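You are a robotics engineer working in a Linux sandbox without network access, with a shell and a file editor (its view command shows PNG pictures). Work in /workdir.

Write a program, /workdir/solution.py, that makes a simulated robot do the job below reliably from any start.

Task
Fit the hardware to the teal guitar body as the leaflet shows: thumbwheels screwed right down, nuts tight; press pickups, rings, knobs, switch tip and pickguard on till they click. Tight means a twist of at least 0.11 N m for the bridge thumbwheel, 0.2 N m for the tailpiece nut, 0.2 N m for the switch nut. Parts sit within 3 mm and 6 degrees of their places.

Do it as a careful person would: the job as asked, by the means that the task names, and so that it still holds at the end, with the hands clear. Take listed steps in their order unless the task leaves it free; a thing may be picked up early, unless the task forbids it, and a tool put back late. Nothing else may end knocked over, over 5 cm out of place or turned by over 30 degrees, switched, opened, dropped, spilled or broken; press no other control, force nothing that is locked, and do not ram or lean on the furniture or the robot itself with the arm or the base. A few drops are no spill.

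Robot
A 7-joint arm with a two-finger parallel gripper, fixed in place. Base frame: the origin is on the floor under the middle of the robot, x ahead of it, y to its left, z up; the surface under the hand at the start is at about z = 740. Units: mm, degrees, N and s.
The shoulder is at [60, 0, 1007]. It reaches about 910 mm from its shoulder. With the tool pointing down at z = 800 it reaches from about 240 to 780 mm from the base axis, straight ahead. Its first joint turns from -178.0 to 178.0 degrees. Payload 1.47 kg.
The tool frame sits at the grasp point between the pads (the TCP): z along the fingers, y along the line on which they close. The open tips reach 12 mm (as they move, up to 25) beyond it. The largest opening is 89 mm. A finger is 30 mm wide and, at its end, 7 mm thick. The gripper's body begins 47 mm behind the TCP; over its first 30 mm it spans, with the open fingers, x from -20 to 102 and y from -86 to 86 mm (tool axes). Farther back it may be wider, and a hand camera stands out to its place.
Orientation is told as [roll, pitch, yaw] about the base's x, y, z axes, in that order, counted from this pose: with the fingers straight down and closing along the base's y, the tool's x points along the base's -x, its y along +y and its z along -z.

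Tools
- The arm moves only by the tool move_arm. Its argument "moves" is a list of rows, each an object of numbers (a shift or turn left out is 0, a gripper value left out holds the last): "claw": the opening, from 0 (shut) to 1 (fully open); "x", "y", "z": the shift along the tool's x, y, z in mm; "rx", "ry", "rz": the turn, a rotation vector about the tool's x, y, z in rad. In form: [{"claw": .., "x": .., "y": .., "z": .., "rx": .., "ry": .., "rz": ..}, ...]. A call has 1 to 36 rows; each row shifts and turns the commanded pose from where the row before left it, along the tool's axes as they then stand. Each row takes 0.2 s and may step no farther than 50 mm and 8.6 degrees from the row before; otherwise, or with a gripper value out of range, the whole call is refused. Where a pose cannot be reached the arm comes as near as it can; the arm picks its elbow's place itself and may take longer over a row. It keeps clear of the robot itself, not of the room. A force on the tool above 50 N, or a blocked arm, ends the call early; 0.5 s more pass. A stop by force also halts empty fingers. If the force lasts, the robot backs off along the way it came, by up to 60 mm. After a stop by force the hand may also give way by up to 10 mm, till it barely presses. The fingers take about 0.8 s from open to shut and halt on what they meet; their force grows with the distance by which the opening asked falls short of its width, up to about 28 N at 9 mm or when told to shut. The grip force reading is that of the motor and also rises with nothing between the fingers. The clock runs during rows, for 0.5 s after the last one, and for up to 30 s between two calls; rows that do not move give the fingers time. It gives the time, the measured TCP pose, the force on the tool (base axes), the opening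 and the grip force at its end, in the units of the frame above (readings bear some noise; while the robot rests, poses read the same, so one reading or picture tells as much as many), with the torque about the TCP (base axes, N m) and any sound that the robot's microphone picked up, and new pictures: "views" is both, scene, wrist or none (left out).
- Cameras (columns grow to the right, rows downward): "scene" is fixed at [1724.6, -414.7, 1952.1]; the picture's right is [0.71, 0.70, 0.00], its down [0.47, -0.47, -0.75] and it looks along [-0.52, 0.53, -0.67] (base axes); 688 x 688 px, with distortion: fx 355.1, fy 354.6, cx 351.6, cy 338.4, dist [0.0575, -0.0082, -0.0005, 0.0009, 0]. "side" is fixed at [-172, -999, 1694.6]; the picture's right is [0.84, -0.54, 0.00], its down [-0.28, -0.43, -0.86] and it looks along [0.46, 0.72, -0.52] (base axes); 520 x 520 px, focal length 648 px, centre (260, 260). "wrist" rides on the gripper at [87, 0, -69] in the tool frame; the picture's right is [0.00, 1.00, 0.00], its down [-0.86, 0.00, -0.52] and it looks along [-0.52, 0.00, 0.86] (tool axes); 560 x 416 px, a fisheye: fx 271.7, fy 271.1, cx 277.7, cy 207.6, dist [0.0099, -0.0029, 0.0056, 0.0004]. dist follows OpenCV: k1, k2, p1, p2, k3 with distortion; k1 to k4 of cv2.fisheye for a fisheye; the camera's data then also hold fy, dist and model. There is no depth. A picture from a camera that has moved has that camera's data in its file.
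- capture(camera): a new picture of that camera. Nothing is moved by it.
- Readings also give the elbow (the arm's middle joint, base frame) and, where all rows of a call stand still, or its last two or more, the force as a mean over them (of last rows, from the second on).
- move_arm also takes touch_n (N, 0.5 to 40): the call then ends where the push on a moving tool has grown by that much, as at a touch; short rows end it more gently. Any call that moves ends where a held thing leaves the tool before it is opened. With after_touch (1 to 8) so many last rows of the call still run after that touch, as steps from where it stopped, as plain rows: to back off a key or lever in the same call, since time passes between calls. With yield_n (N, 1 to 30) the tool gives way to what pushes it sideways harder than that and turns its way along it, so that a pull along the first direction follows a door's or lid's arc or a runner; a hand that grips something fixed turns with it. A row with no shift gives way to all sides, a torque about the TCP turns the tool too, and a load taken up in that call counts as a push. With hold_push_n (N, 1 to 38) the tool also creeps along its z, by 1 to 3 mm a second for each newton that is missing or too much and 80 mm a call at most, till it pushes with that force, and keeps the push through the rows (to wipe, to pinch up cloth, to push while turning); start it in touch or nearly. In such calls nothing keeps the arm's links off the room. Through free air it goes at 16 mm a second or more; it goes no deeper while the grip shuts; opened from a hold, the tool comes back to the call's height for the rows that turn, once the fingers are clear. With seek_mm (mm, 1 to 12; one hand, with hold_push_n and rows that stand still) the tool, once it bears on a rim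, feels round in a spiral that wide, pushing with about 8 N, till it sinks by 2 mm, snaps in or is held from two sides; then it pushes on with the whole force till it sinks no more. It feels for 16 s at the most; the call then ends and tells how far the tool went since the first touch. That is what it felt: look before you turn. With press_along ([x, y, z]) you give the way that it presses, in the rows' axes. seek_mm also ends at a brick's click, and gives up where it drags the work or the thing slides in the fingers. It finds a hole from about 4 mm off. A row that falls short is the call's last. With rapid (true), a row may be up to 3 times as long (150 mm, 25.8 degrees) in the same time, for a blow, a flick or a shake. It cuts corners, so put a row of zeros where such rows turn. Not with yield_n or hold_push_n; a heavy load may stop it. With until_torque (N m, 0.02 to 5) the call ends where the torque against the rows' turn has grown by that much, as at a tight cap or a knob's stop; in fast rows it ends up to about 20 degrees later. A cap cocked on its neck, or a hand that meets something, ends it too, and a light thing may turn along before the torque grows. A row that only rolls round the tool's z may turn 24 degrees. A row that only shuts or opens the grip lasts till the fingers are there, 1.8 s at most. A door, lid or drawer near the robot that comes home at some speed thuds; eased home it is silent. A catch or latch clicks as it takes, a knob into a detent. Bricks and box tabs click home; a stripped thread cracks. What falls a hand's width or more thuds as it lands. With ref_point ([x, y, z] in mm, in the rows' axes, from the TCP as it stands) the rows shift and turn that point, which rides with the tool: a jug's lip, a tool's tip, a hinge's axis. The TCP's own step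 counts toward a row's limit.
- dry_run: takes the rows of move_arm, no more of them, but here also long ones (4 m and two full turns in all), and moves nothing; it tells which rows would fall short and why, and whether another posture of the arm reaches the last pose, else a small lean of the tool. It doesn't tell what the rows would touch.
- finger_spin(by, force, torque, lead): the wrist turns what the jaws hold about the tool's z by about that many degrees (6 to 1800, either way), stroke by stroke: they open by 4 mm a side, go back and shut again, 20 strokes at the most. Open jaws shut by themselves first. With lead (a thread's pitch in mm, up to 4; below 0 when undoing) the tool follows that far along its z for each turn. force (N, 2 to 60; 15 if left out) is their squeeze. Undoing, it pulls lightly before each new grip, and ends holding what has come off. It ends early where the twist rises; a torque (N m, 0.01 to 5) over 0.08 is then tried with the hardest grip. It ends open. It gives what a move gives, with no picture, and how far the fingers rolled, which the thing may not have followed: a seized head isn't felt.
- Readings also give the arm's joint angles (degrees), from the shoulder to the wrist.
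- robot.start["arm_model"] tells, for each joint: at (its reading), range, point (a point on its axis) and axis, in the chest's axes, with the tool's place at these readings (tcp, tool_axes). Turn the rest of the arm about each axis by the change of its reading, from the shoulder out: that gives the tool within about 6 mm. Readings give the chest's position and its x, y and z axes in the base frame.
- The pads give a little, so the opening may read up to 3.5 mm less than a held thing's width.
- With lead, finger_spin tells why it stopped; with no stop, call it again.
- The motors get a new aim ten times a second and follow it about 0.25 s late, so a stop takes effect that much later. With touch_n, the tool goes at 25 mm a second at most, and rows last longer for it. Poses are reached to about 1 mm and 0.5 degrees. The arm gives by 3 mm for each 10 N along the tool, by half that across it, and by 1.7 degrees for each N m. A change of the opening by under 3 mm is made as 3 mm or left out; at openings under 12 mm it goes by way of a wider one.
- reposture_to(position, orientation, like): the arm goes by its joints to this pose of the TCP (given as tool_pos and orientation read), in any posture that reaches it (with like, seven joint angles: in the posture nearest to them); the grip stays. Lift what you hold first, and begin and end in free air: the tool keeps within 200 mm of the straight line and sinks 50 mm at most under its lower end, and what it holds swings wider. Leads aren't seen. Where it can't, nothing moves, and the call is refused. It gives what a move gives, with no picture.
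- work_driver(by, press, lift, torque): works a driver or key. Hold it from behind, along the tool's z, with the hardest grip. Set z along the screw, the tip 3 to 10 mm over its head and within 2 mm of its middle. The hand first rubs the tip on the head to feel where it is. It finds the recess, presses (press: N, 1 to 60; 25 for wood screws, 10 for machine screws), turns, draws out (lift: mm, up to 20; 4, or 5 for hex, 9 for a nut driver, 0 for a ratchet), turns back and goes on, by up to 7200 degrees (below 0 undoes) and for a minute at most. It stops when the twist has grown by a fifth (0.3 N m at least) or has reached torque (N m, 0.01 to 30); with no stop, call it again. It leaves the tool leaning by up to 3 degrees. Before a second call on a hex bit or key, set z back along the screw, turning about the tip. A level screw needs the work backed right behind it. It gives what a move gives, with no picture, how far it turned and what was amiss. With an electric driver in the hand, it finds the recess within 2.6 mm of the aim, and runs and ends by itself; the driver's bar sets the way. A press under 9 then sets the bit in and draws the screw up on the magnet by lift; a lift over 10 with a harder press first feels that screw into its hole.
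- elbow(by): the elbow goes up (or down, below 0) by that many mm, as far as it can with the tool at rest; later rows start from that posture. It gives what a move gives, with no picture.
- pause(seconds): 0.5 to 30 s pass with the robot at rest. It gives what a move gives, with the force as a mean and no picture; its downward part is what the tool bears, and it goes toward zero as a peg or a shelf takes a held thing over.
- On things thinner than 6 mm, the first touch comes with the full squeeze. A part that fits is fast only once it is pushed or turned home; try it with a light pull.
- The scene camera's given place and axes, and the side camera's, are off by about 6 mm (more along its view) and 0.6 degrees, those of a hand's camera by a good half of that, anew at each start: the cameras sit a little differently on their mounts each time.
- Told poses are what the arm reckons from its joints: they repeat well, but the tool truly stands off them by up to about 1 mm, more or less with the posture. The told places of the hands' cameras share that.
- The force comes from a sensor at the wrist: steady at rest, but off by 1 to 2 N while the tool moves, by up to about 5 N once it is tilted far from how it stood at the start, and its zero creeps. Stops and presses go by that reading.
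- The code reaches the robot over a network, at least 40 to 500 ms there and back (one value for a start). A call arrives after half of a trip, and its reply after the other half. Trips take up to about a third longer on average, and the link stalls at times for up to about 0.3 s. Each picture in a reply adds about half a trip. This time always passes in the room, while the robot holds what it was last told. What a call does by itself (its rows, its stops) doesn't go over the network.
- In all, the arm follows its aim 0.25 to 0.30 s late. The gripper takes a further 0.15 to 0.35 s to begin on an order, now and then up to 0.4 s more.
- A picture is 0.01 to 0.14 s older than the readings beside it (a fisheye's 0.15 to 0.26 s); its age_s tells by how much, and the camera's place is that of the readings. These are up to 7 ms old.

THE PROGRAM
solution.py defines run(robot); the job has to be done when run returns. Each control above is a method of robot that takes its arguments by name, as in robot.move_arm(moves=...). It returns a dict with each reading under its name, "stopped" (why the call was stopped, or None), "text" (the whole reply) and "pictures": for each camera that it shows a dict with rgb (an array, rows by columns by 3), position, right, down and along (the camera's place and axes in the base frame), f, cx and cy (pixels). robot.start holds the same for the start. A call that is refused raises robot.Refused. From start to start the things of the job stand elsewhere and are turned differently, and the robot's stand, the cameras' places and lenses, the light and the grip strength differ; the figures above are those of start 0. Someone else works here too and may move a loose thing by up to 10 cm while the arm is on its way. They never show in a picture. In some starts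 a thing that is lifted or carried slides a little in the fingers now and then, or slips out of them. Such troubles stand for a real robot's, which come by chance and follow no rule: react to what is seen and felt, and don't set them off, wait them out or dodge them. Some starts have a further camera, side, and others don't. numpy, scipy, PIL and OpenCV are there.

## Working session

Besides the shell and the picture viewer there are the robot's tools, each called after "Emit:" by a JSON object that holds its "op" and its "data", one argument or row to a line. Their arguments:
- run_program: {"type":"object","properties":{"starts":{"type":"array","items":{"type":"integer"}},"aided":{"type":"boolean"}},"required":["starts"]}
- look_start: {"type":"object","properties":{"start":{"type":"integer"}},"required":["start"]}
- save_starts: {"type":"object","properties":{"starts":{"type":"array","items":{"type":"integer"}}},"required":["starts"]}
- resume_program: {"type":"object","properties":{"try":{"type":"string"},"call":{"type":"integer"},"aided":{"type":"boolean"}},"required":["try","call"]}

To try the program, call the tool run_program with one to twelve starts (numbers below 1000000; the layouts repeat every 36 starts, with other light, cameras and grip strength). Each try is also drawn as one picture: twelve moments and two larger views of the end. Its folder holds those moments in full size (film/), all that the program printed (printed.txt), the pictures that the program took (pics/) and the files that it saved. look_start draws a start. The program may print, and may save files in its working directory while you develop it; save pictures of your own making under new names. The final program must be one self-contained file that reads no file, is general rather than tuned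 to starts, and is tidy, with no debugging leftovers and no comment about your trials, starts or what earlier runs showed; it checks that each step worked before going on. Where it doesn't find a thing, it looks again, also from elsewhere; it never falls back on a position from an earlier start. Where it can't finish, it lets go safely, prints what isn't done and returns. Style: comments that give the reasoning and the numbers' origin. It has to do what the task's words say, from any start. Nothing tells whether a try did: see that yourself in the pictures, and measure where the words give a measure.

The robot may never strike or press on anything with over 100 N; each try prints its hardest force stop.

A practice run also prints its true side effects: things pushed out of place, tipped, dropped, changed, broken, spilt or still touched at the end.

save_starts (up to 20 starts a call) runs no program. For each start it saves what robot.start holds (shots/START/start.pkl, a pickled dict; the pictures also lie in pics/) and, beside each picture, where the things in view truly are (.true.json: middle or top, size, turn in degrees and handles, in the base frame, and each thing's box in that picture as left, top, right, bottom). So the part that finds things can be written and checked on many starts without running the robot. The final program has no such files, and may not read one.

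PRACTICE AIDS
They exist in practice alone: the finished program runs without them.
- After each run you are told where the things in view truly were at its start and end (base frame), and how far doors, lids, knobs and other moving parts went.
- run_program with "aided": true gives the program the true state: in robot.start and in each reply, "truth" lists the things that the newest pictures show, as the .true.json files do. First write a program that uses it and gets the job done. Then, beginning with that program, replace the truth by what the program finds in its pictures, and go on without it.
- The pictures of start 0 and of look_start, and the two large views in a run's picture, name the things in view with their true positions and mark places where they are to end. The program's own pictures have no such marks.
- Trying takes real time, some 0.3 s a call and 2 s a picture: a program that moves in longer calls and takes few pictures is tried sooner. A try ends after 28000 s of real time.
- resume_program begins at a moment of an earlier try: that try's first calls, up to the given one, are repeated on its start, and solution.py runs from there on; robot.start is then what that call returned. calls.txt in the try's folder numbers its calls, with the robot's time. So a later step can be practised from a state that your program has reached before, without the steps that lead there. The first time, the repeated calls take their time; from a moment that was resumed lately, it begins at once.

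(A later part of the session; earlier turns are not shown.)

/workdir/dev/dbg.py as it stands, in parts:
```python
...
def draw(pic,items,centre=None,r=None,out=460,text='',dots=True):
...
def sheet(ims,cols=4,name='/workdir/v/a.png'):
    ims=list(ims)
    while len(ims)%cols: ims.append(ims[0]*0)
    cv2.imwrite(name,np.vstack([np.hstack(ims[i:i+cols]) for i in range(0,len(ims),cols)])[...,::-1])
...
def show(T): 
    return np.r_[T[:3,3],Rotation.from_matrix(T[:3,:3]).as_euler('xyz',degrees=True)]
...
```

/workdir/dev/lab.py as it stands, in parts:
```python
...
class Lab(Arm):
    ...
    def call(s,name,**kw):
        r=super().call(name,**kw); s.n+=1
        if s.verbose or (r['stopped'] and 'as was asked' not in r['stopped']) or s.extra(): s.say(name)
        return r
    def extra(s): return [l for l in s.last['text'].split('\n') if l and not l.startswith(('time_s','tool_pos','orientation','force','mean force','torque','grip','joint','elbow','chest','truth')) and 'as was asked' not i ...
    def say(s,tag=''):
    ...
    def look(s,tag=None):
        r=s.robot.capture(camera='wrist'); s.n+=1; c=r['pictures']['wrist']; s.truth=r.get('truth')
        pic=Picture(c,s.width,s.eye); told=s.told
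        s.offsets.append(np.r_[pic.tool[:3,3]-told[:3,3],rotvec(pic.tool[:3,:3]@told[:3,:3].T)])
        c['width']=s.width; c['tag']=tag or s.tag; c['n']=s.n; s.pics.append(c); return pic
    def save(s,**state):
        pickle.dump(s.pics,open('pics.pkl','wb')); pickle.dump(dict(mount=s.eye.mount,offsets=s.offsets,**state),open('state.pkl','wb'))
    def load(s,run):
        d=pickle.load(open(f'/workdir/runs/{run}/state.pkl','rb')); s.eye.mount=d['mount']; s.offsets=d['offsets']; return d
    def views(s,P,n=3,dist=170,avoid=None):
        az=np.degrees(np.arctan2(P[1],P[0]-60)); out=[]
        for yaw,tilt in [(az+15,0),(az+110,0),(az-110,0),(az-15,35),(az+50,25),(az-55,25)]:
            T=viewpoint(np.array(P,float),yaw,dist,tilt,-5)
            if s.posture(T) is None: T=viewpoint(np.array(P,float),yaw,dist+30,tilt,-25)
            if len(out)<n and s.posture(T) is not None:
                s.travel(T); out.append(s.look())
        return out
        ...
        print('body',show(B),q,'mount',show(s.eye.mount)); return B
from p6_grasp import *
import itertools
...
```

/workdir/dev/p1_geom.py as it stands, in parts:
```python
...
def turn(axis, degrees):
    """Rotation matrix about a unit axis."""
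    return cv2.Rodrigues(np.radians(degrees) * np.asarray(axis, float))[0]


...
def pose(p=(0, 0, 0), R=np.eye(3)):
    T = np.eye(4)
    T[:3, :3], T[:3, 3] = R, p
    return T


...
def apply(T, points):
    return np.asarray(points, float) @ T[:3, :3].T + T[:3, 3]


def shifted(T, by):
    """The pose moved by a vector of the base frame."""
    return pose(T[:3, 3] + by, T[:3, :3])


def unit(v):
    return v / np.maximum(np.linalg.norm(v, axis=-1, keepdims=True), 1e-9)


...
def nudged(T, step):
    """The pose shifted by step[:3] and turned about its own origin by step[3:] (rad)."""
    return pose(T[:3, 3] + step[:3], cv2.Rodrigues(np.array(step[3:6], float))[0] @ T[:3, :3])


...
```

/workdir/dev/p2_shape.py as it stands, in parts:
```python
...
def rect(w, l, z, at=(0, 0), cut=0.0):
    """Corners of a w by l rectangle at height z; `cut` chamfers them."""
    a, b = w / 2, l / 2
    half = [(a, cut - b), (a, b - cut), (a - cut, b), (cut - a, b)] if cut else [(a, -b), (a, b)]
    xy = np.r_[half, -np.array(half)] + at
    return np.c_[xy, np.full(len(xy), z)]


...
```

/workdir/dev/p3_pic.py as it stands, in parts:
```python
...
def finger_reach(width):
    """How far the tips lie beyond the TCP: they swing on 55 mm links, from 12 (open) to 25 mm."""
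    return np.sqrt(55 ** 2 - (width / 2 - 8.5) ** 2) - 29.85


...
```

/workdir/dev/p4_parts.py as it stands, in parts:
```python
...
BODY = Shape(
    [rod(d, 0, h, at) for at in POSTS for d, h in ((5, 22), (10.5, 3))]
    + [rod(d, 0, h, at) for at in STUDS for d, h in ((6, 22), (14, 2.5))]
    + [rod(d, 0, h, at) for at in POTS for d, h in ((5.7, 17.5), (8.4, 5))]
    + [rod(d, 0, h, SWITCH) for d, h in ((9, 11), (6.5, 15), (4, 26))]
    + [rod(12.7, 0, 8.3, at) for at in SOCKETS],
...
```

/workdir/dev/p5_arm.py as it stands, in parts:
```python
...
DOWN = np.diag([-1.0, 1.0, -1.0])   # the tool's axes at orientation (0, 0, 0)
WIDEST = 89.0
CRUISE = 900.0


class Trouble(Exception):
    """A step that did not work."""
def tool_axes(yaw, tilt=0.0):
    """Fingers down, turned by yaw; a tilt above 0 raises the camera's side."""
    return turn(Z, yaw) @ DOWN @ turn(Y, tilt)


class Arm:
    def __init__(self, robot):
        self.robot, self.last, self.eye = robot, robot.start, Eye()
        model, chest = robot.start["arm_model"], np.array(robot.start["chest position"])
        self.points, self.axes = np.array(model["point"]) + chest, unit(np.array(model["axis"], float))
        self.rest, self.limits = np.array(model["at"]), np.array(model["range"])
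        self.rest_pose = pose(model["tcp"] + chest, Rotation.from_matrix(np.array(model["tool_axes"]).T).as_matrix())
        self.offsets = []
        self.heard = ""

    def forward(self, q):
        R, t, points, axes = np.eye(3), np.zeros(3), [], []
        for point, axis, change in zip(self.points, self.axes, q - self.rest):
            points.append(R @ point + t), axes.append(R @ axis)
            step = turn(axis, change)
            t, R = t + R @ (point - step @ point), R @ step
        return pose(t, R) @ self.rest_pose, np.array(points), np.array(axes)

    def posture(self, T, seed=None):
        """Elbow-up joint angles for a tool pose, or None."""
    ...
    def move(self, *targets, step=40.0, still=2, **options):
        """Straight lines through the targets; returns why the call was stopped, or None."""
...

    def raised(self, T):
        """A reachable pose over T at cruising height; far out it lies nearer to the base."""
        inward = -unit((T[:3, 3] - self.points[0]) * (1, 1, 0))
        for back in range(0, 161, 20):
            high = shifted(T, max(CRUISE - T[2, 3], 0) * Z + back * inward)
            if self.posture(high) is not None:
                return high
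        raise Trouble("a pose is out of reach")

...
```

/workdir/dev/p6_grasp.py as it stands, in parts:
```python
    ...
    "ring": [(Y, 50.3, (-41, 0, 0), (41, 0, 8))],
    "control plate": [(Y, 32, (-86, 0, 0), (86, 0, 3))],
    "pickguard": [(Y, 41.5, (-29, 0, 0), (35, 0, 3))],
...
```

```bash
cd /workdir; sed -i "s/'chest','truth')) and/'chest','truth','stops so far')) and/" dev/lab.py; cat >> dev/lab.py <<'E'
def getrun(run):
    st=pickle.load(open(f'/workdir/runs/{run}/state.pkl','rb')); e=Eye(); e.mount=st['mount']; p,_=load(run,e); return p,st
E
cat > /tmp/t.py <<'E'
import sys; sys.path.insert(0,'/workdir/dev')
from lab import *
ims=[]
p,st=getrun('013_start144'); print([(x.tag,x.data['n']) for x in p]); B=st['B']
for i in (4,6): ims.append(draw(p[i],[],(625,308,754),r=30,out=400))
for i in (-3,-2,-1): ims.append(draw(p[i],[],apply(B,(-94,-15,25)),r=50,out=400))
p,st=getrun('013_start216'); print([(x.tag,x.data['n']) for x in p]); B=st['B']
for i in (4,5): ims.append(draw(p[i],[],(497,-235,757),r=90,out=400))
p,st=getrun('013_start180'); B=st['B']
ims.append(draw(p[-1],[],apply(B,(-79,-93,8)),r=100,out=400))
sheet(ims,4)
E
python /tmp/t.py
```

```text
[('cal', 3), ('cal', 6), ('cal', 9), ('cal', 12), ('', 15), ('', 19), ('', 23), ('held switch tip', 31), ('put', 36), ('', 42), ('', 46), ('', 50), ('held switch tip', 58), ('hover switch tip', 62), ('after', 67), ('pressed', 87)]
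[('cal', 3), ('cal', 6), ('cal', 9), ('cal', 12), ('', 15), ('', 19), ('', 23), ('held middle pickup', 31), ('put', 36), ('', 42), ('', 46), ('', 50), ('held middle pickup', 58), ('hover middle pickup', 62), ('after', 67), ('pressed', 88)]
```

View /workdir/v/a.png

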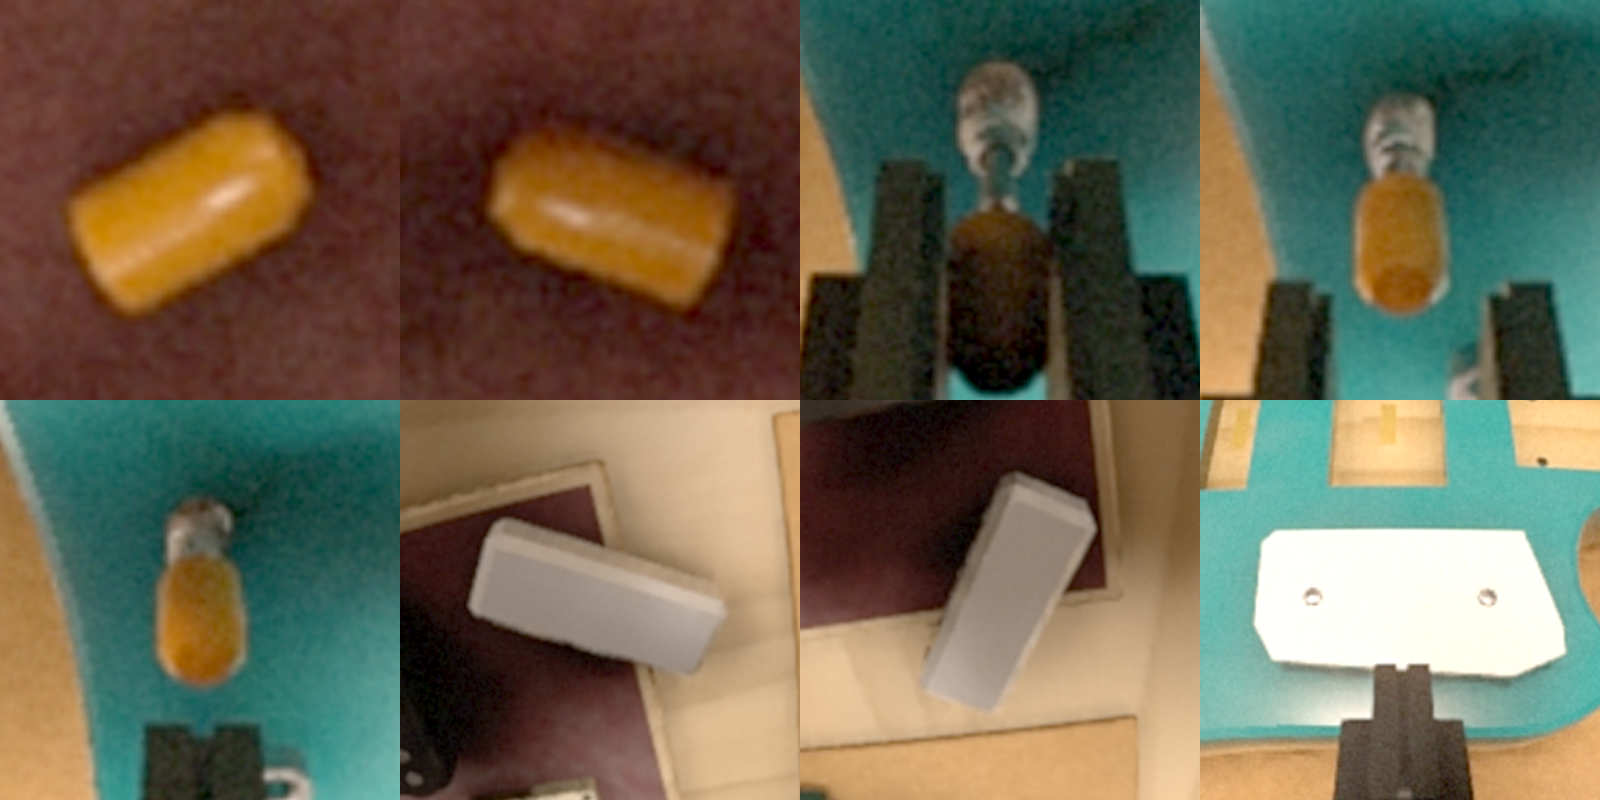

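```bash
cd /workdir; df -h /workdir | tail -1; python - <<'E'
s=open('dev/p5_arm.py').read()
s=s[:s.index("    def raised(self")]
s=s.replace("CRUISE = 900.0\n","CRUISE = 835.0\n")
s=s.replace("""        self.heard = ""
""","""        self.load = np.zeros((0, 3))   # corners of the held part, in the tool frame
""")
s+='''    def lowest(self, T):
        """Height of the lowest corner of the hand and of what it holds."""
        tips = rect(30, self.width + 14, finger_reach(self.width))
        return apply(T, np.r_[tips, HAND, self.load])[:, 2].min()

    def raised(self, T, floor):
        """A reachable pose over T with all of the hand above the floor; far out it lies nearer to the base."""
        rise = floor - self.lowest(T)
        if rise <= 0:
            return T
        inward = -unit((T[:3, 3] - self.points[0]) * (1, 1, 0))
        for back in range(0, 161, 20):
            high = shifted(T, rise * Z + back * inward)
            if self.posture(high) is not None:
                return high
        raise Trouble("a pose is out of reach")

    def swing(self, T):
        """Goes to T by the joints, rising first by as much as that path sags."""
        floor = CRUISE
        for _ in range(4):
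            start, end = self.raised(self.T, floor), self.raised(T, floor)
            first, last = self.posture(start, self.q), self.posture(end)
            if last is None:
                raise Trouble("a pose is out of reach")
            path = np.linspace(self.q if first is None else first, last, 12)
            sag = CRUISE - min(self.lowest(self.forward(q)[0]) for q in path)
            if sag < 4:
                break
            floor += sag + 2
        if gap(start, self.T)[0] > 4:
            self.move(start, still=0)
        told = nudged(end, -np.mean(self.offsets, 0)) if self.offsets else end
        angles = Rotation.from_matrix(told[:3, :3] @ DOWN).as_euler("xyz", degrees=True)
        self.call("reposture_to", position=told[:3, 3].tolist(), orientation=angles.tolist(), like=last.tolist())

    def travel(self, T):
        """Up, across by the joints, and down to T."""
        try:
            self.swing(T)
        except self.robot.Refused:
            middle = (self.T[:3, 3] + T[:3, 3]) / 2
            azimuth = np.degrees(np.arctan2(middle[1], middle[0] - self.points[0, 0]))
            self.swing(pose(self.points[0] + turn(Z, azimuth) @ (450, 0, -70), tool_axes(azimuth + 180)))
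            self.swing(T)
        if gap(T, self.T)[0] > 3:
            self.move(T)

    def roll(self, degrees):
        count = int(abs(degrees) // 23) + 1
        self.call("move_arm", moves=[{"rz": float(np.radians(degrees) / count)}] * count + [{}] * 2)

    def orbit(self, point, back=95.0, rolls=(-120, 0, 120)):
        """Pictures of a point from all round: only the wrist rolls, which carries the camera in a circle."""
        azimuth = np.degrees(np.arctan2(point[1], point[0] - self.points[0, 0]))
        rolls = sorted(rolls, reverse=bool(self.q[6] > 0))
        for lean in range(0, 61, 8):
            R = tool_axes(azimuth + 180, -lean)
            T = pose(point - back * R[:, 2], R)
            T = T @ pose(-max(0, CRUISE - 10 - self.lowest(T)) / -R[2, 2] * Z)
            q = self.posture(T)
            if q is not None and q[3] > 30:
                break
        self.travel(T @ pose(R=turn(Z, rolls[0])))
        pics = []
        for change in np.diff(rolls, prepend=rolls[0]):
            self.roll(change)
            pics.append(self.look())
        return pics


def viewpoint(point, yaw, distance, tilt=0.0, low=0.0):
    """The tool pose that has the point at this distance, `low` degrees under the picture's middle."""
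    R = tool_axes(yaw, tilt)
    return pose(point - R @ (MOUNT[:3, 3] + distance * turn(Y, -low) @ MOUNT[:3, 2]), R)
'''
s=s.replace("WIDEST = 89.0\n","WIDEST = 89.0\nHAND = np.r_[rect(122, 172, -47, (41, 0)), rect(170, 172, -80, (40, 0)), rect(110, 110, -260)]\n")
open('dev/p5_arm.py','w').write(s)
s=open('dev/lab.py').read()
s=s.replace("c['n']=s.n;","c['n']=s.n; c['truth']=s.truth;")
a=s.index("    def views("); b=s.index("from p6_grasp")
s=s[:a]+'''    def views(s,P,n=3): return s.orbit(np.array(P,float))
    def calibrate(s,B):
        s.tag='cal'; pics=s.orbit(apply(B,(-35,30,0)),125,(-135,-45,45,135)); s.tag=''
        B,q=fit(pics,BODY,B,(14,10,8,6,4,3,2,2),sigma=(20,20,.2,.3,.3,10),eye=s.eye)
        print('body',show(B),q,'mount',show(s.eye.mount)); return B
'''+s[b:]
open('dev/lab.py','w').write(s)
E
cp solution.py dev/exp2.py
cat > solution.py <<'E'
import sys; sys.path.insert(0,'/workdir/dev')
from lab import *
def run(robot):
    a=Lab(robot); tr=robot.start['truth']; sys.stdout=open('log.txt','w',buffering=1); things=list(tr); st={}
    try:
        a.tag='first'; a.look()
        st['B']=B=a.calibrate(pose((tr[0]['centre'][0]+4.2,tr[0]['centre'][1]+2.9,784),turn(Z,tr[0]['yaw']+90)))
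        for s in (1,-1):
            for x in (430,630):
                a.tag='survey'; a.orbit(np.array((x,B[1,3]+s*330,745.)),215)
        def merge():
            for c in a.pics:
                for t in c['truth']:
                    if not any(t['name']==u['name'] and np.linalg.norm(np.subtract(t['centre'],u['centre']))<8 for u in things): things.append(t)
        merge(); pl=[t for t in tr if t['name']=='control plate'][0]['centre']
        if not any('guard' in t['name'] for t in things): things.append(dict(name='pickguard',centre=[pl[0]-16,pl[1]-690,761],fake=1))
        todo=sorted([t for t in things if t['name']!='guitar body' and t['centre'][2]<800 and 250<t['centre'][0]<800 and abs(t['centre'][1])<560],key=lambda t:t['centre'][1])
        print([t['name'] for t in things])
        for k,t in enumerate(todo):
            a.tag=(t['name'],tuple(t['centre'])); a.orbit(np.array(t['centre'],float)+np.r_[np.random.randn(2)*3,0])
    except Exception as e:
        import traceback; traceback.print_exc(file=sys.stdout)
    finally: a.save(things=things,**st)
E
```

```text
/dev/vda        252G  2.0G   80G   3% /
```

Emit:
{"op": "run_program", "data": {
  "starts": [37,41,43,46,56,65,69,74,85,99,103,123],
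  "aided": true
}}

```text
start 37: the program ran to its end; ended at 41 s after 31 calls; force stops 0; side effects: none; picture: runs/014_start37/film.png
truly, at the start (base frame, mm): guitar body middle [609.0, -77.0, 777.0], turned -90.0 degrees; guitar bridge middle [648.0, 257.0, 755.0], turned -171.0 degrees; tailpiece middle [617.0, 156.0, 754.0], turned 79.0 degrees; control plate middle [718.0, 265.0, 757.0], turned -90.0 degrees; bridge thumbwheel middle [524.0, 372.0, 749.0], turned 9.0 degrees; bridge thumbwheel middle [485.0, 265.0, 752.0], turned -90.0 degrees; tailpiece nut middle [611.0, 353.0, 754.0], turned 158.0 degrees; tailpiece nut middle [591.0, 265.0, 754.0], turned -90.0 degrees; neck pickup middle [443.0, -521.0, 758.0], turned -5.0 degrees; middle pickup middle [516.0, -309.0, 756.0], turned 90.0 degrees; bridge pickup middle [431.0, -340.0, 757.0], turned 22.0 degrees; pickup ring middle [612.0, -380.0, 752.0], turned -90.0 degrees; pickup ring middle [598.0, -467.0, 752.0], turned 8.0 degrees; switch nut middle [441.0, 141.0, 744.0], turned 155.0 degrees; switch tip middle [674.0, 326.0, 754.0], turned 58.0 degrees; dome knob middle [427.0, 367.0, 749.0], turned -60.0 degrees
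truly, at the end (base frame, mm): guitar body middle [609.0, -77.0, 777.0], turned -90.0 degrees; guitar bridge middle [648.0, 257.0, 755.0], turned -171.0 degrees; control plate middle [718.0, 265.0, 757.0], turned -90.0 degrees; bridge thumbwheel middle [524.0, 372.0, 749.0], turned 9.0 degrees; bridge thumbwheel middle [485.0, 265.0, 752.0], turned -90.0 degrees; tailpiece nut middle [611.0, 353.0, 754.0], turned 158.0 degrees; tailpiece nut middle [591.0, 265.0, 754.0], turned -90.0 degrees; neck pickup middle [443.0, -521.0, 758.0], turned -5.0 degrees; middle pickup middle [516.0, -309.0, 756.0], turned 90.0 degrees; bridge pickup middle [431.0, -340.0, 757.0], turned 22.0 degrees; pickup ring middle [612.0, -380.0, 752.0], turned -90.0 degrees; pickup ring middle [598.0, -467.0, 752.0], turned 8.0 degrees; switch nut middle [441.0, 141.0, 744.0], turned 155.0 degrees; switch tip middle [674.0, 326.0, 754.0], turned 58.0 degrees; dome knob middle [427.0, 367.0, 749.0], turned -60.0 degrees; dome knob middle [344.0, 234.0, 749.0], turned -60.0 degrees

start 41: the program ran to its end; ended at 43 s after 38 calls; force stops 0; side effects: none; picture: runs/014_start41/film.png
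truly, at the start (base frame, mm): guitar body middle [659.0, -27.0, 777.0], turned -90.0 degrees; guitar bridge middle [652.0, 197.0, 747.0], turned 85.0 degrees; tailpiece middle [720.0, 280.0, 756.0], turned 0.0 degrees; control plate middle [768.0, 315.0, 757.0], turned -90.0 degrees; bridge thumbwheel middle [535.0, 377.0, 752.0], turned -90.0 degrees; bridge thumbwheel middle [535.0, 315.0, 752.0], turned -90.0 degrees; tailpiece nut middle [641.0, 377.0, 754.0], turned -90.0 degrees; tailpiece nut middle [671.0, 309.0, 754.0], turned -70.0 degrees; neck pickup middle [564.0, -408.0, 761.0], turned 8.0 degrees; middle pickup middle [492.0, -280.0, 754.0], turned 180.0 degrees; bridge pickup middle [472.0, -345.0, 753.0], turned -82.0 degrees; pickup ring middle [654.0, -304.0, 752.0], turned 24.0 degrees; pickup ring middle [662.0, -420.0, 752.0], turned -90.0 degrees; switch nut middle [509.0, 208.0, 749.0], turned 152.0 degrees; switch tip middle [713.0, 401.0, 754.0], turned 60.0 degrees; dome knob middle [576.0, 379.0, 757.0], turned -11.0 degrees
truly, at the end (base frame, mm): guitar body middle [659.0, -27.0, 777.0], turned -90.0 degrees; guitar bridge middle [652.0, 197.0, 747.0], turned 85.0 degrees; tailpiece middle [720.0, 280.0, 756.0], turned 0.0 degrees; control plate middle [768.0, 315.0, 757.0], turned -90.0 degrees; bridge thumbwheel middle [535.0, 377.0, 752.0], turned -90.0 degrees; bridge thumbwheel middle [535.0, 315.0, 752.0], turned -90.0 degrees; tailpiece nut middle [641.0, 377.0, 754.0], turned -90.0 degrees; tailpiece nut middle [671.0, 309.0, 754.0], turned -70.0 degrees; neck pickup middle [564.0, -408.0, 761.0], turned 8.0 degrees; middle pickup middle [492.0, -280.0, 754.0], turned 180.0 degrees; bridge pickup middle [472.0, -345.0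, 753.0], turned -82.0 degrees; pickup ring middle [654.0, -304.0, 752.0], turned 24.0 degrees; pickup ring middle [662.0, -420.0, 752.0], turned -90.0 degrees; switch nut middle [509.0, 208.0, 749.0], turned 152.0 degrees; switch tip middle [713.0, 401.0, 754.0], turned 60.0 degrees; dome knob middle [576.0, 379.0, 757.0], turned -11.0 degrees

start 43: the program ran to its end; ended at 37 s after 31 calls; force stops 0; side effects: none; picture: runs/014_start43/film.png
truly, at the start (base frame, mm): guitar body middle [659.0, -77.0, 777.0], turned -90.0 degrees; guitar bridge middle [683.0, 305.0, 755.0], turned 0.0 degrees; tailpiece middle [720.0, 230.0, 756.0], turned 0.0 degrees; control plate middle [768.0, 265.0, 757.0], turned -90.0 degrees; bridge thumbwheel middle [535.0, 327.0, 752.0], turned -90.0 degrees; bridge thumbwheel middle [546.0, 247.0, 752.0], turned -43.0 degrees; tailpiece nut middle [718.0, 377.0, 752.0], turned -1.0 degrees; tailpiece nut middle [641.0, 265.0, 754.0], turned -90.0 degrees; neck pickup middle [526.0, -491.0, 761.0], turned 95.0 degrees; middle pickup middle [471.0, -408.0, 749.0], turned 80.0 degrees; bridge pickup middle [473.0, -309.0, 753.0], turned 16.0 degrees; pickup ring middle [657.0, -350.0, 752.0], turned 109.0 degrees; pickup ring middle [662.0, -470.0, 752.0], turned -90.0 degrees; switch nut middle [506.0, 203.0, 751.0], turned 105.0 degrees; switch tip middle [682.0, 224.0, 754.0], turned 179.0 degrees; dome knob middle [606.0, 378.0, 751.0], turned 1.0 degrees
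truly, at the end (base frame, mm): guitar body middle [659.0, -77.0, 777.0], turned -90.0 degrees; guitar bridge middle [683.0, 305.0, 755.0], turned 0.0 degrees; tailpiece middle [720.0, 230.0, 756.0], turned 0.0 degrees; control plate middle [768.0, 265.0, 757.0], turned -90.0 degrees; bridge thumbwheel middle [535.0, 327.0, 752.0], turned -90.0 degrees; bridge thumbwheel middle [546.0, 247.0, 752.0], turned -43.0 degrees; tailpiece nut middle [718.0, 377.0, 752.0], turned -1.0 degrees; tailpiece nut middle [641.0, 265.0, 754.0], turned -90.0 degrees; neck pickup middle [526.0, -491.0, 761.0], turned 95.0 degrees; middle pickup middle [471.0, -408.0, 749.0], turned 80.0 degrees; bridge pickup middle [473.0, -309.0, 753.0], turned 16.0 degrees; pickup ring middle [657.0, -350.0, 752.0], turned 109.0 degrees; pickup ring middle [662.0, -470.0, 752.0], turned -90.0 degrees; switch nut middle [506.0, 203.0, 751.0], turned 105.0 degrees; switch tip middle [682.0, 224.0, 754.0], turned 179.0 degrees; dome knob middle [606.0, 378.0, 751.0], turned 1.0 degrees

start 46: the program ran to its end; ended at 50 s after 45 calls; force stops 0; side effects: none; picture: runs/014_start46/film.png
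truly, at the start (base frame, mm): guitar body middle [610.0, -22.0, 777.0], turned -89.0 degrees; guitar bridge middle [633.0, 355.0, 755.0], turned 0.0 degrees; tailpiece middle [670.0, 280.0, 756.0], turned 0.0 degrees; control plate middle [718.0, 315.0, 757.0], turned -90.0 degrees; bridge thumbwheel middle [485.0, 377.0, 752.0], turned -90.0 degrees; bridge thumbwheel middle [485.0, 315.0, 752.0], turned -90.0 degrees; tailpiece nut middle [591.0, 377.0, 754.0], turned -90.0 degrees; tailpiece nut middle [591.0, 315.0, 754.0], turned -90.0 degrees; neck pickup middle [319.0, -319.0, 753.0], turned 150.0 degrees; middle pickup middle [452.0, -270.0, 755.0], turned 180.0 degrees; bridge pickup middle [512.0, -365.0, 761.0], turned -90.0 degrees; pickup ring middle [612.0, -330.0, 752.0], turned -90.0 degrees; pickup ring middle [612.0, -420.0, 752.0], turned -90.0 degrees; switch nut middle [474.0, 238.0, 752.0], turned -6.0 degrees; switch tip middle [610.0, 225.0, 754.0], turned 106.0 degrees; dome knob middle [494.0, 432.0, 751.0], turned -1.0 degrees
truly, at the end (base frame, mm): guitar body middle [610.0, -22.0, 777.0], turned -89.0 degrees; guitar bridge middle [633.0, 355.0, 755.0], turned 0.0 degrees; tailpiece middle [670.0, 280.0, 756.0], turned 0.0 degrees; control plate middle [718.0, 315.0, 757.0], turned -90.0 degrees; bridge thumbwheel middle [485.0, 377.0, 752.0], turned -90.0 degrees; bridge thumbwheel middle [485.0, 315.0, 752.0], turned -90.0 degrees; neck pickup middle [319.0, -319.0, 753.0], turned 150.0 degrees; middle pickup middle [452.0, -270.0, 755.0], turned 180.0 degrees; bridge pickup middle [512.0, -365.0, 761.0], turned -90.0 degrees; pickup ring middle [612.0, -330.0, 752.0], turned -90.0 degrees; pickup ring middle [612.0, -420.0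, 752.0], turned -90.0 degrees; switch nut middle [474.0, 238.0, 752.0], turned -6.0 degrees; dome knob middle [494.0, 432.0, 751.0], turned -1.0 degrees; dome knob middle [382.0, 262.0, 749.0], turned -134.0 degrees; dome knob middle [416.0, 314.0, 749.0], turned 155.0 degrees; pickguard middle [701.0, -378.0, 757.0], turned -90.0 degrees

start 56: the program ran to its end; ended at 79 s after 54 calls; force stops 0; side effects: none; picture: runs/014_start56/film.png
truly, at the start (base frame, mm): guitar body middle [617.0, -24.0, 777.0], turned -90.0 degrees; guitar bridge middle [633.0, 355.0, 755.0], turned 0.0 degrees; tailpiece middle [670.0, 280.0, 756.0], turned 0.0 degrees; control plate middle [718.0, 315.0, 757.0], turned -90.0 degrees; bridge thumbwheel middle [485.0, 377.0, 752.0], turned -90.0 degrees; bridge thumbwheel middle [485.0, 315.0, 752.0], turned -90.0 degrees; tailpiece nut middle [577.0, 421.0, 751.0], turned -104.0 degrees; tailpiece nut middle [591.0, 315.0, 754.0], turned -90.0 degrees; neck pickup middle [512.0, -437.0, 761.0], turned -90.0 degrees; middle pickup middle [450.0, -257.0, 754.0], turned 73.0 degrees; bridge pickup middle [421.0, -357.0, 753.0], turned 167.0 degrees; pickup ring middle [573.0, -318.0, 752.0], turned -146.0 degrees; pickup ring middle [612.0, -420.0, 752.0], turned -90.0 degrees; switch nut middle [485.0, 253.0, 752.0], turned -90.0 degrees; switch tip middle [585.0, 207.0, 746.0], turned -98.0 degrees; dome knob middle [530.0, 434.0, 751.0], turned -179.0 degrees
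truly, at the end (base frame, mm): guitar body middle [617.0, -24.0, 777.0], turned -90.0 degrees; guitar bridge middle [633.0, 355.0, 755.0], turned 0.0 degrees; tailpiece middle [670.0, 280.0, 756.0], turned 0.0 degrees; control plate middle [718.0, 315.0, 757.0], turned -90.0 degrees; bridge thumbwheel middle [485.0, 377.0, 752.0], turned -90.0 degrees; bridge thumbwheel middle [485.0, 315.0, 752.0], turned -90.0 degrees; tailpiece nut middle [577.0, 421.0, 751.0], turned -104.0 degrees; tailpiece nut middle [591.0, 315.0, 754.0], turned -90.0 degrees; neck pickup middle [512.0, -437.0, 761.0], turned -90.0 degrees; middle pickup middle [450.0, -257.0, 754.0], turned 73.0 degrees; bridge pickup middle [421.0, -357.0, 753.0], turned 167.0 degrees; pickup ring middle [573.0, -318.0, 752.0], turned -146.0 degrees; pickup ring middle [612.0, -420.0, 752.0], turned -90.0 degrees; switch nut middle [485.0, 253.0, 752.0], turned -90.0 degrees; dome knob middle [530.0, 434.0, 751.0], turned -179.0 degrees; dome knob middle [395.0, 248.0, 749.0], turned -169.0 degrees

start 65: the program ran to its end; ended at 25 s after 17 calls; force stops 0; side effects: none; picture: runs/014_start65/film.png
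truly, at the start (base frame, mm): guitar body middle [609.0, 73.0, 777.0], turned -90.0 degrees; guitar bridge middle [574.0, 290.0, 747.0], turned 103.0 degrees; tailpiece middle [670.0, 380.0, 756.0], turned 0.0 degrees; control plate middle [718.0, 415.0, 757.0], turned -90.0 degrees; bridge thumbwheel middle [474.0, 459.0, 752.0], turned -65.0 degrees; bridge thumbwheel middle [485.0, 415.0, 752.0], turned -90.0 degrees; tailpiece nut middle [582.0, 524.0, 748.0], turned -54.0 degrees; tailpiece nut middle [591.0, 415.0, 754.0], turned -90.0 degrees; neck pickup middle [486.0, -350.0, 761.0], turned -151.0 degrees; middle pickup middle [421.0, -159.0, 749.0], turned 155.0 degrees; bridge pickup middle [521.0, -232.0, 761.0], turned 91.0 degrees; pickup ring middle [612.0, -230.0, 752.0], turned -90.0 degrees; pickup ring middle [612.0, -320.0, 752.0], turned -90.0 degrees; switch nut middle [452.0, 311.0, 749.0], turned 63.0 degrees; switch tip middle [603.0, 467.0, 754.0], turned -34.0 degrees; dome knob middle [417.0, 493.0, 749.0], turned 27.0 degrees
truly, at the end (base frame, mm): guitar body middle [609.0, 73.0, 777.0], turned -90.0 degrees; guitar bridge middle [574.0, 290.0, 747.0], turned 103.0 degrees; tailpiece middle [670.0, 380.0, 756.0], turned 0.0 degrees; control plate middle [718.0, 415.0, 757.0], turned -90.0 degrees; bridge thumbwheel middle [474.0, 459.0, 752.0], turned -65.0 degrees; bridge thumbwheel middle [485.0, 415.0, 752.0], turned -90.0 degrees; tailpiece nut middle [582.0, 524.0, 748.0], turned -54.0 degrees; tailpiece nut middle [591.0, 415.0, 754.0], turned -90.0 degrees; neck pickup middle [486.0, -350.0, 761.0], turned -151.0 degrees; middle pickup middle [421.0, -159.0, 749.0], turned 155.0 degrees; bridge pickup middle [521.0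, -232.0, 761.0], turned 91.0 degrees; pickup ring middle [612.0, -230.0, 752.0], turned -90.0 degrees; pickup ring middle [612.0, -320.0, 752.0], turned -90.0 degrees; switch nut middle [452.0, 311.0, 749.0], turned 63.0 degrees; switch tip middle [603.0, 467.0, 754.0], turned -34.0 degrees; dome knob middle [417.0, 493.0, 749.0], turned 27.0 degrees

start 69: the program ran to its end; ended at 43 s after 31 calls; force stops 0; side effects: none; picture: runs/014_start69/film.png
truly, at the start (base frame, mm): guitar body middle [609.0, -77.0, 777.0], turned -90.0 degrees; guitar bridge middle [633.0, 305.0, 755.0], turned 0.0 degrees; tailpiece middle [663.0, 203.0, 756.0], turned 180.0 degrees; control plate middle [718.0, 265.0, 757.0], turned -90.0 degrees; bridge thumbwheel middle [485.0, 327.0, 752.0], turned -90.0 degrees; bridge thumbwheel middle [485.0, 265.0, 752.0], turned -90.0 degrees; tailpiece nut middle [653.0, 375.0, 748.0], turned 0.0 degrees; tailpiece nut middle [591.0, 265.0, 754.0], turned -90.0 degrees; neck pickup middle [473.0, -476.0, 761.0], turned 109.0 degrees; middle pickup middle [429.0, -350.0, 749.0], turned 36.0 degrees; bridge pickup middle [512.0, -415.0, 761.0], turned -90.0 degrees; pickup ring middle [612.0, -349.0, 752.0], turned -62.0 degrees; pickup ring middle [612.0, -470.0, 752.0], turned -90.0 degrees; switch nut middle [449.0, 208.0, 749.0], turned -2.0 degrees; switch tip middle [574.0, 222.0, 754.0], turned -55.0 degrees; dome knob middle [478.0, 380.0, 751.0], turned 177.0 degrees
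truly, at the end (base frame, mm): guitar body middle [609.0, -77.0, 777.0], turned -90.0 degrees; guitar bridge middle [633.0, 305.0, 755.0], turned 0.0 degrees; tailpiece middle [663.0, 203.0, 756.0], turned 180.0 degrees; control plate middle [718.0, 265.0, 757.0], turned -90.0 degrees; bridge thumbwheel middle [485.0, 327.0, 752.0], turned -90.0 degrees; bridge thumbwheel middle [485.0, 265.0, 752.0], turned -90.0 degrees; tailpiece nut middle [653.0, 375.0, 748.0], turned 0.0 degrees; tailpiece nut middle [591.0, 265.0, 754.0], turned -90.0 degrees; neck pickup middle [473.0, -476.0, 761.0], turned 109.0 degrees; middle pickup middle [429.0, -350.0, 749.0], turned 36.0 degrees; bridge pickup middle [512.0, -415.0, 761.0], turned -90.0 degrees; pickup ring middle [612.0, -349.0, 752.0], turned -62.0 degrees; pickup ring middle [612.0, -470.0, 752.0], turned -90.0 degrees; switch nut middle [449.0, 208.0, 749.0], turned -2.0 degrees; dome knob middle [478.0, 380.0, 751.0], turned 177.0 degrees; dome knob middle [537.0, 246.0, 757.0], turned 117.0 degrees

start 74: the program ran to its end; ended at 126 s after 109 calls; force stops 0; side effects: none; picture: runs/014_start74/film.png
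truly, at the start (base frame, mm): guitar body middle [609.0, 23.0, 777.0], turned -90.0 degrees; guitar bridge middle [633.0, 405.0, 755.0], turned 0.0 degrees; tailpiece middle [672.0, 357.0, 756.0], turned 178.0 degrees; control plate middle [718.0, 365.0, 757.0], turned -90.0 degrees; bridge thumbwheel middle [490.0, 470.0, 750.0], turned -60.0 degrees; bridge thumbwheel middle [485.0, 365.0, 752.0], turned -90.0 degrees; tailpiece nut middle [590.0, 455.0, 754.0], turned 80.0 degrees; tailpiece nut middle [621.0, 292.0, 754.0], turned -177.0 degrees; neck pickup middle [512.0, -387.0, 761.0], turned -90.0 degrees; middle pickup middle [488.0, -247.0, 757.0], turned 111.0 degrees; bridge pickup middle [420.0, -281.0, 753.0], turned -160.0 degrees; pickup ring middle [612.0, -280.0, 752.0], turned -90.0 degrees; pickup ring middle [612.0, -370.0, 752.0], turned -90.0 degrees; switch nut middle [496.0, 259.0, 750.0], turned -152.0 degrees; switch tip middle [659.0, 447.0, 754.0], turned -135.0 degrees; dome knob middle [407.0, 402.0, 749.0], turned 119.0 degrees
truly, at the end (base frame, mm): guitar body middle [609.0, 23.0, 777.0], turned -90.0 degrees; guitar bridge middle [633.0, 405.0, 755.0], turned 0.0 degrees; tailpiece middle [672.0, 357.0, 756.0], turned 178.0 degrees; control plate middle [718.0, 365.0, 757.0], turned -90.0 degrees; bridge thumbwheel middle [490.0, 470.0, 750.0], turned -60.0 degrees; bridge thumbwheel middle [485.0, 365.0, 752.0], turned -90.0 degrees; tailpiece nut middle [590.0, 455.0, 754.0], turned 80.0 degrees; tailpiece nut middle [621.0, 292.0, 754.0], turned -177.0 degrees; neck pickup middle [512.0, -387.0, 761.0], turned -90.0 degrees; middle pickup middle [488.0, -247.0, 757.0], turned 111.0 degrees; bridge pickup middle [420.0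, -281.0, 753.0], turned -160.0 degrees; pickup ring middle [612.0, -280.0, 752.0], turned -90.0 degrees; pickup ring middle [612.0, -370.0, 752.0], turned -90.0 degrees; switch nut middle [496.0, 259.0, 750.0], turned -152.0 degrees; switch tip middle [659.0, 447.0, 754.0], turned -135.0 degrees; dome knob middle [407.0, 402.0, 749.0], turned 119.0 degrees

start 85: the program ran to its end; ended at 40 s after 31 calls; force stops 0; side effects: none; picture: runs/014_start85/film.png
truly, at the start (base frame, mm): guitar body middle [659.0, -77.0, 777.0], turned -90.0 degrees; guitar bridge middle [683.0, 305.0, 755.0], turned 0.0 degrees; tailpiece middle [720.0, 230.0, 756.0], turned 0.0 degrees; control plate middle [768.0, 265.0, 757.0], turned -90.0 degrees; bridge thumbwheel middle [535.0, 327.0, 752.0], turned -90.0 degrees; bridge thumbwheel middle [535.0, 265.0, 752.0], turned -90.0 degrees; tailpiece nut middle [561.0, 375.0, 748.0], turned 179.0 degrees; tailpiece nut middle [641.0, 265.0, 754.0], turned -90.0 degrees; neck pickup middle [439.0, -458.0, 753.0], turned -171.0 degrees; middle pickup middle [578.0, -323.0, 757.0], turned 90.0 degrees; bridge pickup middle [494.0, -330.0, 759.0], turned -124.0 degrees; pickup ring middle [662.0, -380.0, 752.0], turned -90.0 degrees; pickup ring middle [662.0, -470.0, 752.0], turned -90.0 degrees; switch nut middle [511.0, 166.0, 751.0], turned -4.0 degrees; switch tip middle [686.0, 221.0, 754.0], turned 135.0 degrees; dome knob middle [462.0, 344.0, 749.0], turned -147.0 degrees
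truly, at the end (base frame, mm): guitar body middle [659.0, -77.0, 777.0], turned -90.0 degrees; guitar bridge middle [683.0, 305.0, 755.0], turned 0.0 degrees; tailpiece middle [720.0, 230.0, 756.0], turned 0.0 degrees; control plate middle [768.0, 265.0, 757.0], turned -90.0 degrees; bridge thumbwheel middle [535.0, 327.0, 752.0], turned -90.0 degrees; bridge thumbwheel middle [535.0, 265.0, 752.0], turned -90.0 degrees; tailpiece nut middle [561.0, 375.0, 748.0], turned 179.0 degrees; tailpiece nut middle [641.0, 265.0, 754.0], turned -90.0 degrees; neck pickup middle [439.0, -458.0, 753.0], turned -171.0 degrees; middle pickup middle [578.0, -323.0, 757.0], turned 90.0 degrees; bridge pickup middle [494.0, -330.0, 759.0], turned -124.0 degrees; pickup ring middle [662.0, -380.0, 752.0], turned -90.0 degrees; pickup ring middle [662.0, -470.0, 752.0], turned -90.0 degrees; switch nut middle [511.0, 166.0, 751.0], turned -4.0 degrees; switch tip middle [686.0, 221.0, 754.0], turned 135.0 degrees; dome knob middle [462.0, 344.0, 749.0], turned -147.0 degrees

start 99: the program ran to its end; ended at 67 s after 54 calls; force stops 0; side effects: none; picture: runs/014_start99/film.png
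truly, at the start (base frame, mm): guitar body middle [609.0, -27.0, 777.0], turned -90.0 degrees; guitar bridge middle [628.0, 361.0, 755.0], turned -2.0 degrees; tailpiece middle [663.0, 285.0, 756.0], turned -2.0 degrees; control plate middle [712.0, 318.0, 757.0], turned -92.0 degrees; bridge thumbwheel middle [502.0, 415.0, 752.0], turned 2.0 degrees; bridge thumbwheel middle [479.0, 326.0, 752.0], turned -92.0 degrees; tailpiece nut middle [571.0, 396.0, 754.0], turned 38.0 degrees; tailpiece nut middle [592.0, 307.0, 754.0], turned 177.0 degrees; neck pickup middle [470.0, -446.0, 761.0], turned -120.0 degrees; middle pickup middle [515.0, -362.0, 757.0], turned -145.0 degrees; bridge pickup middle [417.0, -298.0, 753.0], turned -114.0 degrees; pickup ring middle [597.0, -307.0, 752.0], turned 89.0 degrees; pickup ring middle [612.0, -420.0, 752.0], turned -90.0 degrees; switch nut middle [503.0, 229.0, 752.0], turned -132.0 degrees; switch tip middle [660.0, 369.0, 754.0], turned 96.0 degrees; dome knob middle [392.0, 410.0, 749.0], turned -56.0 degrees
truly, at the end (base frame, mm): guitar body middle [609.0, -27.0, 777.0], turned -90.0 degrees; guitar bridge middle [628.0, 361.0, 755.0], turned -2.0 degrees; tailpiece middle [663.0, 285.0, 756.0], turned -2.0 degrees; control plate middle [712.0, 318.0, 757.0], turned -92.0 degrees; bridge thumbwheel middle [502.0, 415.0, 752.0], turned 2.0 degrees; bridge thumbwheel middle [479.0, 326.0, 752.0], turned -92.0 degrees; tailpiece nut middle [571.0, 396.0, 754.0], turned 38.0 degrees; tailpiece nut middle [592.0, 307.0, 754.0], turned 177.0 degrees; neck pickup middle [470.0, -446.0, 761.0], turned -120.0 degrees; middle pickup middle [515.0, -362.0, 757.0], turned -145.0 degrees; bridge pickup middle [417.0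, -298.0, 753.0], turned -114.0 degrees; pickup ring middle [597.0, -307.0, 752.0], turned 89.0 degrees; pickup ring middle [612.0, -420.0, 752.0], turned -90.0 degrees; switch nut middle [503.0, 229.0, 752.0], turned -132.0 degrees; dome knob middle [532.0, 324.0, 757.0], turned -92.0 degrees; dome knob middle [414.0, 282.0, 749.0], turned 57.0 degrees

start 103: the program ran to its end; ended at 23 s after 17 calls; force stops 0; side effects: none; picture: runs/014_start103/film.png
truly, at the start (base frame, mm): guitar body middle [609.0, 73.0, 777.0], turned -90.0 degrees; guitar bridge middle [633.0, 455.0, 755.0], turned 0.0 degrees; tailpiece middle [670.0, 380.0, 756.0], turned 0.0 degrees; control plate middle [718.0, 415.0, 757.0], turned -90.0 degrees; bridge thumbwheel middle [515.0, 509.0, 752.0], turned 34.0 degrees; bridge thumbwheel middle [485.0, 415.0, 752.0], turned -90.0 degrees; tailpiece nut middle [586.0, 509.0, 754.0], turned -131.0 degrees; tailpiece nut middle [591.0, 415.0, 754.0], turned -90.0 degrees; neck pickup middle [345.0, -376.0, 753.0], turned 122.0 degrees; middle pickup middle [428.0, -189.0, 749.0], turned -150.0 degrees; bridge pickup middle [505.0, -215.0, 761.0], turned 76.0 degrees; pickup ring middle [612.0, -230.0, 752.0], turned -90.0 degrees; pickup ring middle [612.0, -320.0, 752.0], turned -90.0 degrees; switch nut middle [477.0, 309.0, 750.0], turned -105.0 degrees; switch tip middle [673.0, 465.0, 754.0], turned 10.0 degrees; dome knob middle [398.0, 520.0, 749.0], turned 60.0 degrees
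truly, at the end (base frame, mm): guitar body middle [609.0, 73.0, 777.0], turned -90.0 degrees; guitar bridge middle [633.0, 455.0, 755.0], turned 0.0 degrees; tailpiece middle [670.0, 380.0, 756.0], turned 0.0 degrees; control plate middle [718.0, 415.0, 757.0], turned -90.0 degrees; bridge thumbwheel middle [515.0, 509.0, 752.0], turned 34.0 degrees; bridge thumbwheel middle [485.0, 415.0, 752.0], turned -90.0 degrees; tailpiece nut middle [586.0, 509.0, 754.0], turned -131.0 degrees; tailpiece nut middle [591.0, 415.0, 754.0], turned -90.0 degrees; neck pickup middle [345.0, -376.0, 753.0], turned 122.0 degrees; middle pickup middle [428.0, -189.0, 749.0], turned -150.0 degrees; bridge pickup middle [505.0, -215.0, 761.0], turned 76.0 degrees; pickup ring middle [612.0, -230.0, 752.0], turned -90.0 degrees; pickup ring middle [612.0, -320.0, 752.0], turned -90.0 degrees; switch nut middle [477.0, 309.0, 750.0], turned -105.0 degrees; switch tip middle [673.0, 465.0, 754.0], turned 10.0 degrees; dome knob middle [398.0, 520.0, 749.0], turned 60.0 degrees

start 123: the program ran to its end; ended at 52 s after 45 calls; force stops 0; side effects: none; picture: runs/014_start123/film.png
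truly, at the start (base frame, mm): guitar body middle [653.0, -14.0, 777.0], turned -92.0 degrees; guitar bridge middle [749.0, 430.0, 747.0], turned 98.0 degrees; tailpiece middle [528.0, 426.0, 748.0], turned 90.0 degrees; control plate middle [768.0, 315.0, 757.0], turned -90.0 degrees; bridge thumbwheel middle [535.0, 377.0, 752.0], turned -90.0 degrees; bridge thumbwheel middle [535.0, 315.0, 752.0], turned -90.0 degrees; tailpiece nut middle [641.0, 377.0, 754.0], turned -90.0 degrees; tailpiece nut middle [641.0, 315.0, 754.0], turned -90.0 degrees; neck pickup middle [447.0, -464.0, 753.0], turned -148.0 degrees; middle pickup middle [560.0, -286.0, 757.0], turned 78.0 degrees; bridge pickup middle [562.0, -365.0, 761.0], turned -90.0 degrees; pickup ring middle [662.0, -330.0, 752.0], turned -90.0 degrees; pickup ring middle [662.0, -420.0, 752.0], turned -90.0 degrees; switch nut middle [501.0, 248.0, 749.0], turned 11.0 degrees; switch tip middle [634.0, 414.0, 754.0], turned 77.0 degrees; dome knob middle [476.0, 356.0, 749.0], turned 33.0 degrees
truly, at the end (base frame, mm): guitar body middle [653.0, -14.0, 777.0], turned -92.0 degrees; guitar bridge middle [749.0, 430.0, 747.0], turned 98.0 degrees; tailpiece middle [528.0, 426.0, 748.0], turned 90.0 degrees; control plate middle [768.0, 315.0, 757.0], turned -90.0 degrees; bridge thumbwheel middle [535.0, 377.0, 752.0], turned -90.0 degrees; bridge thumbwheel middle [535.0, 315.0, 752.0], turned -90.0 degrees; tailpiece nut middle [641.0, 377.0, 754.0], turned -90.0 degrees; tailpiece nut middle [641.0, 315.0, 754.0], turned -90.0 degrees; neck pickup middle [447.0, -464.0, 753.0], turned -148.0 degrees; middle pickup middle [560.0, -286.0, 757.0], turned 78.0 degrees; bridge pickup middle [562.0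, -365.0, 761.0], turned -90.0 degrees; pickup ring middle [662.0, -330.0, 752.0], turned -90.0 degrees; pickup ring middle [662.0, -420.0, 752.0], turned -90.0 degrees; switch nut middle [501.0, 248.0, 749.0], turned 11.0 degrees; switch tip middle [634.0, 414.0, 754.0], turned 77.0 degrees; dome knob middle [476.0, 356.0, 749.0], turned 33.0 degrees
```

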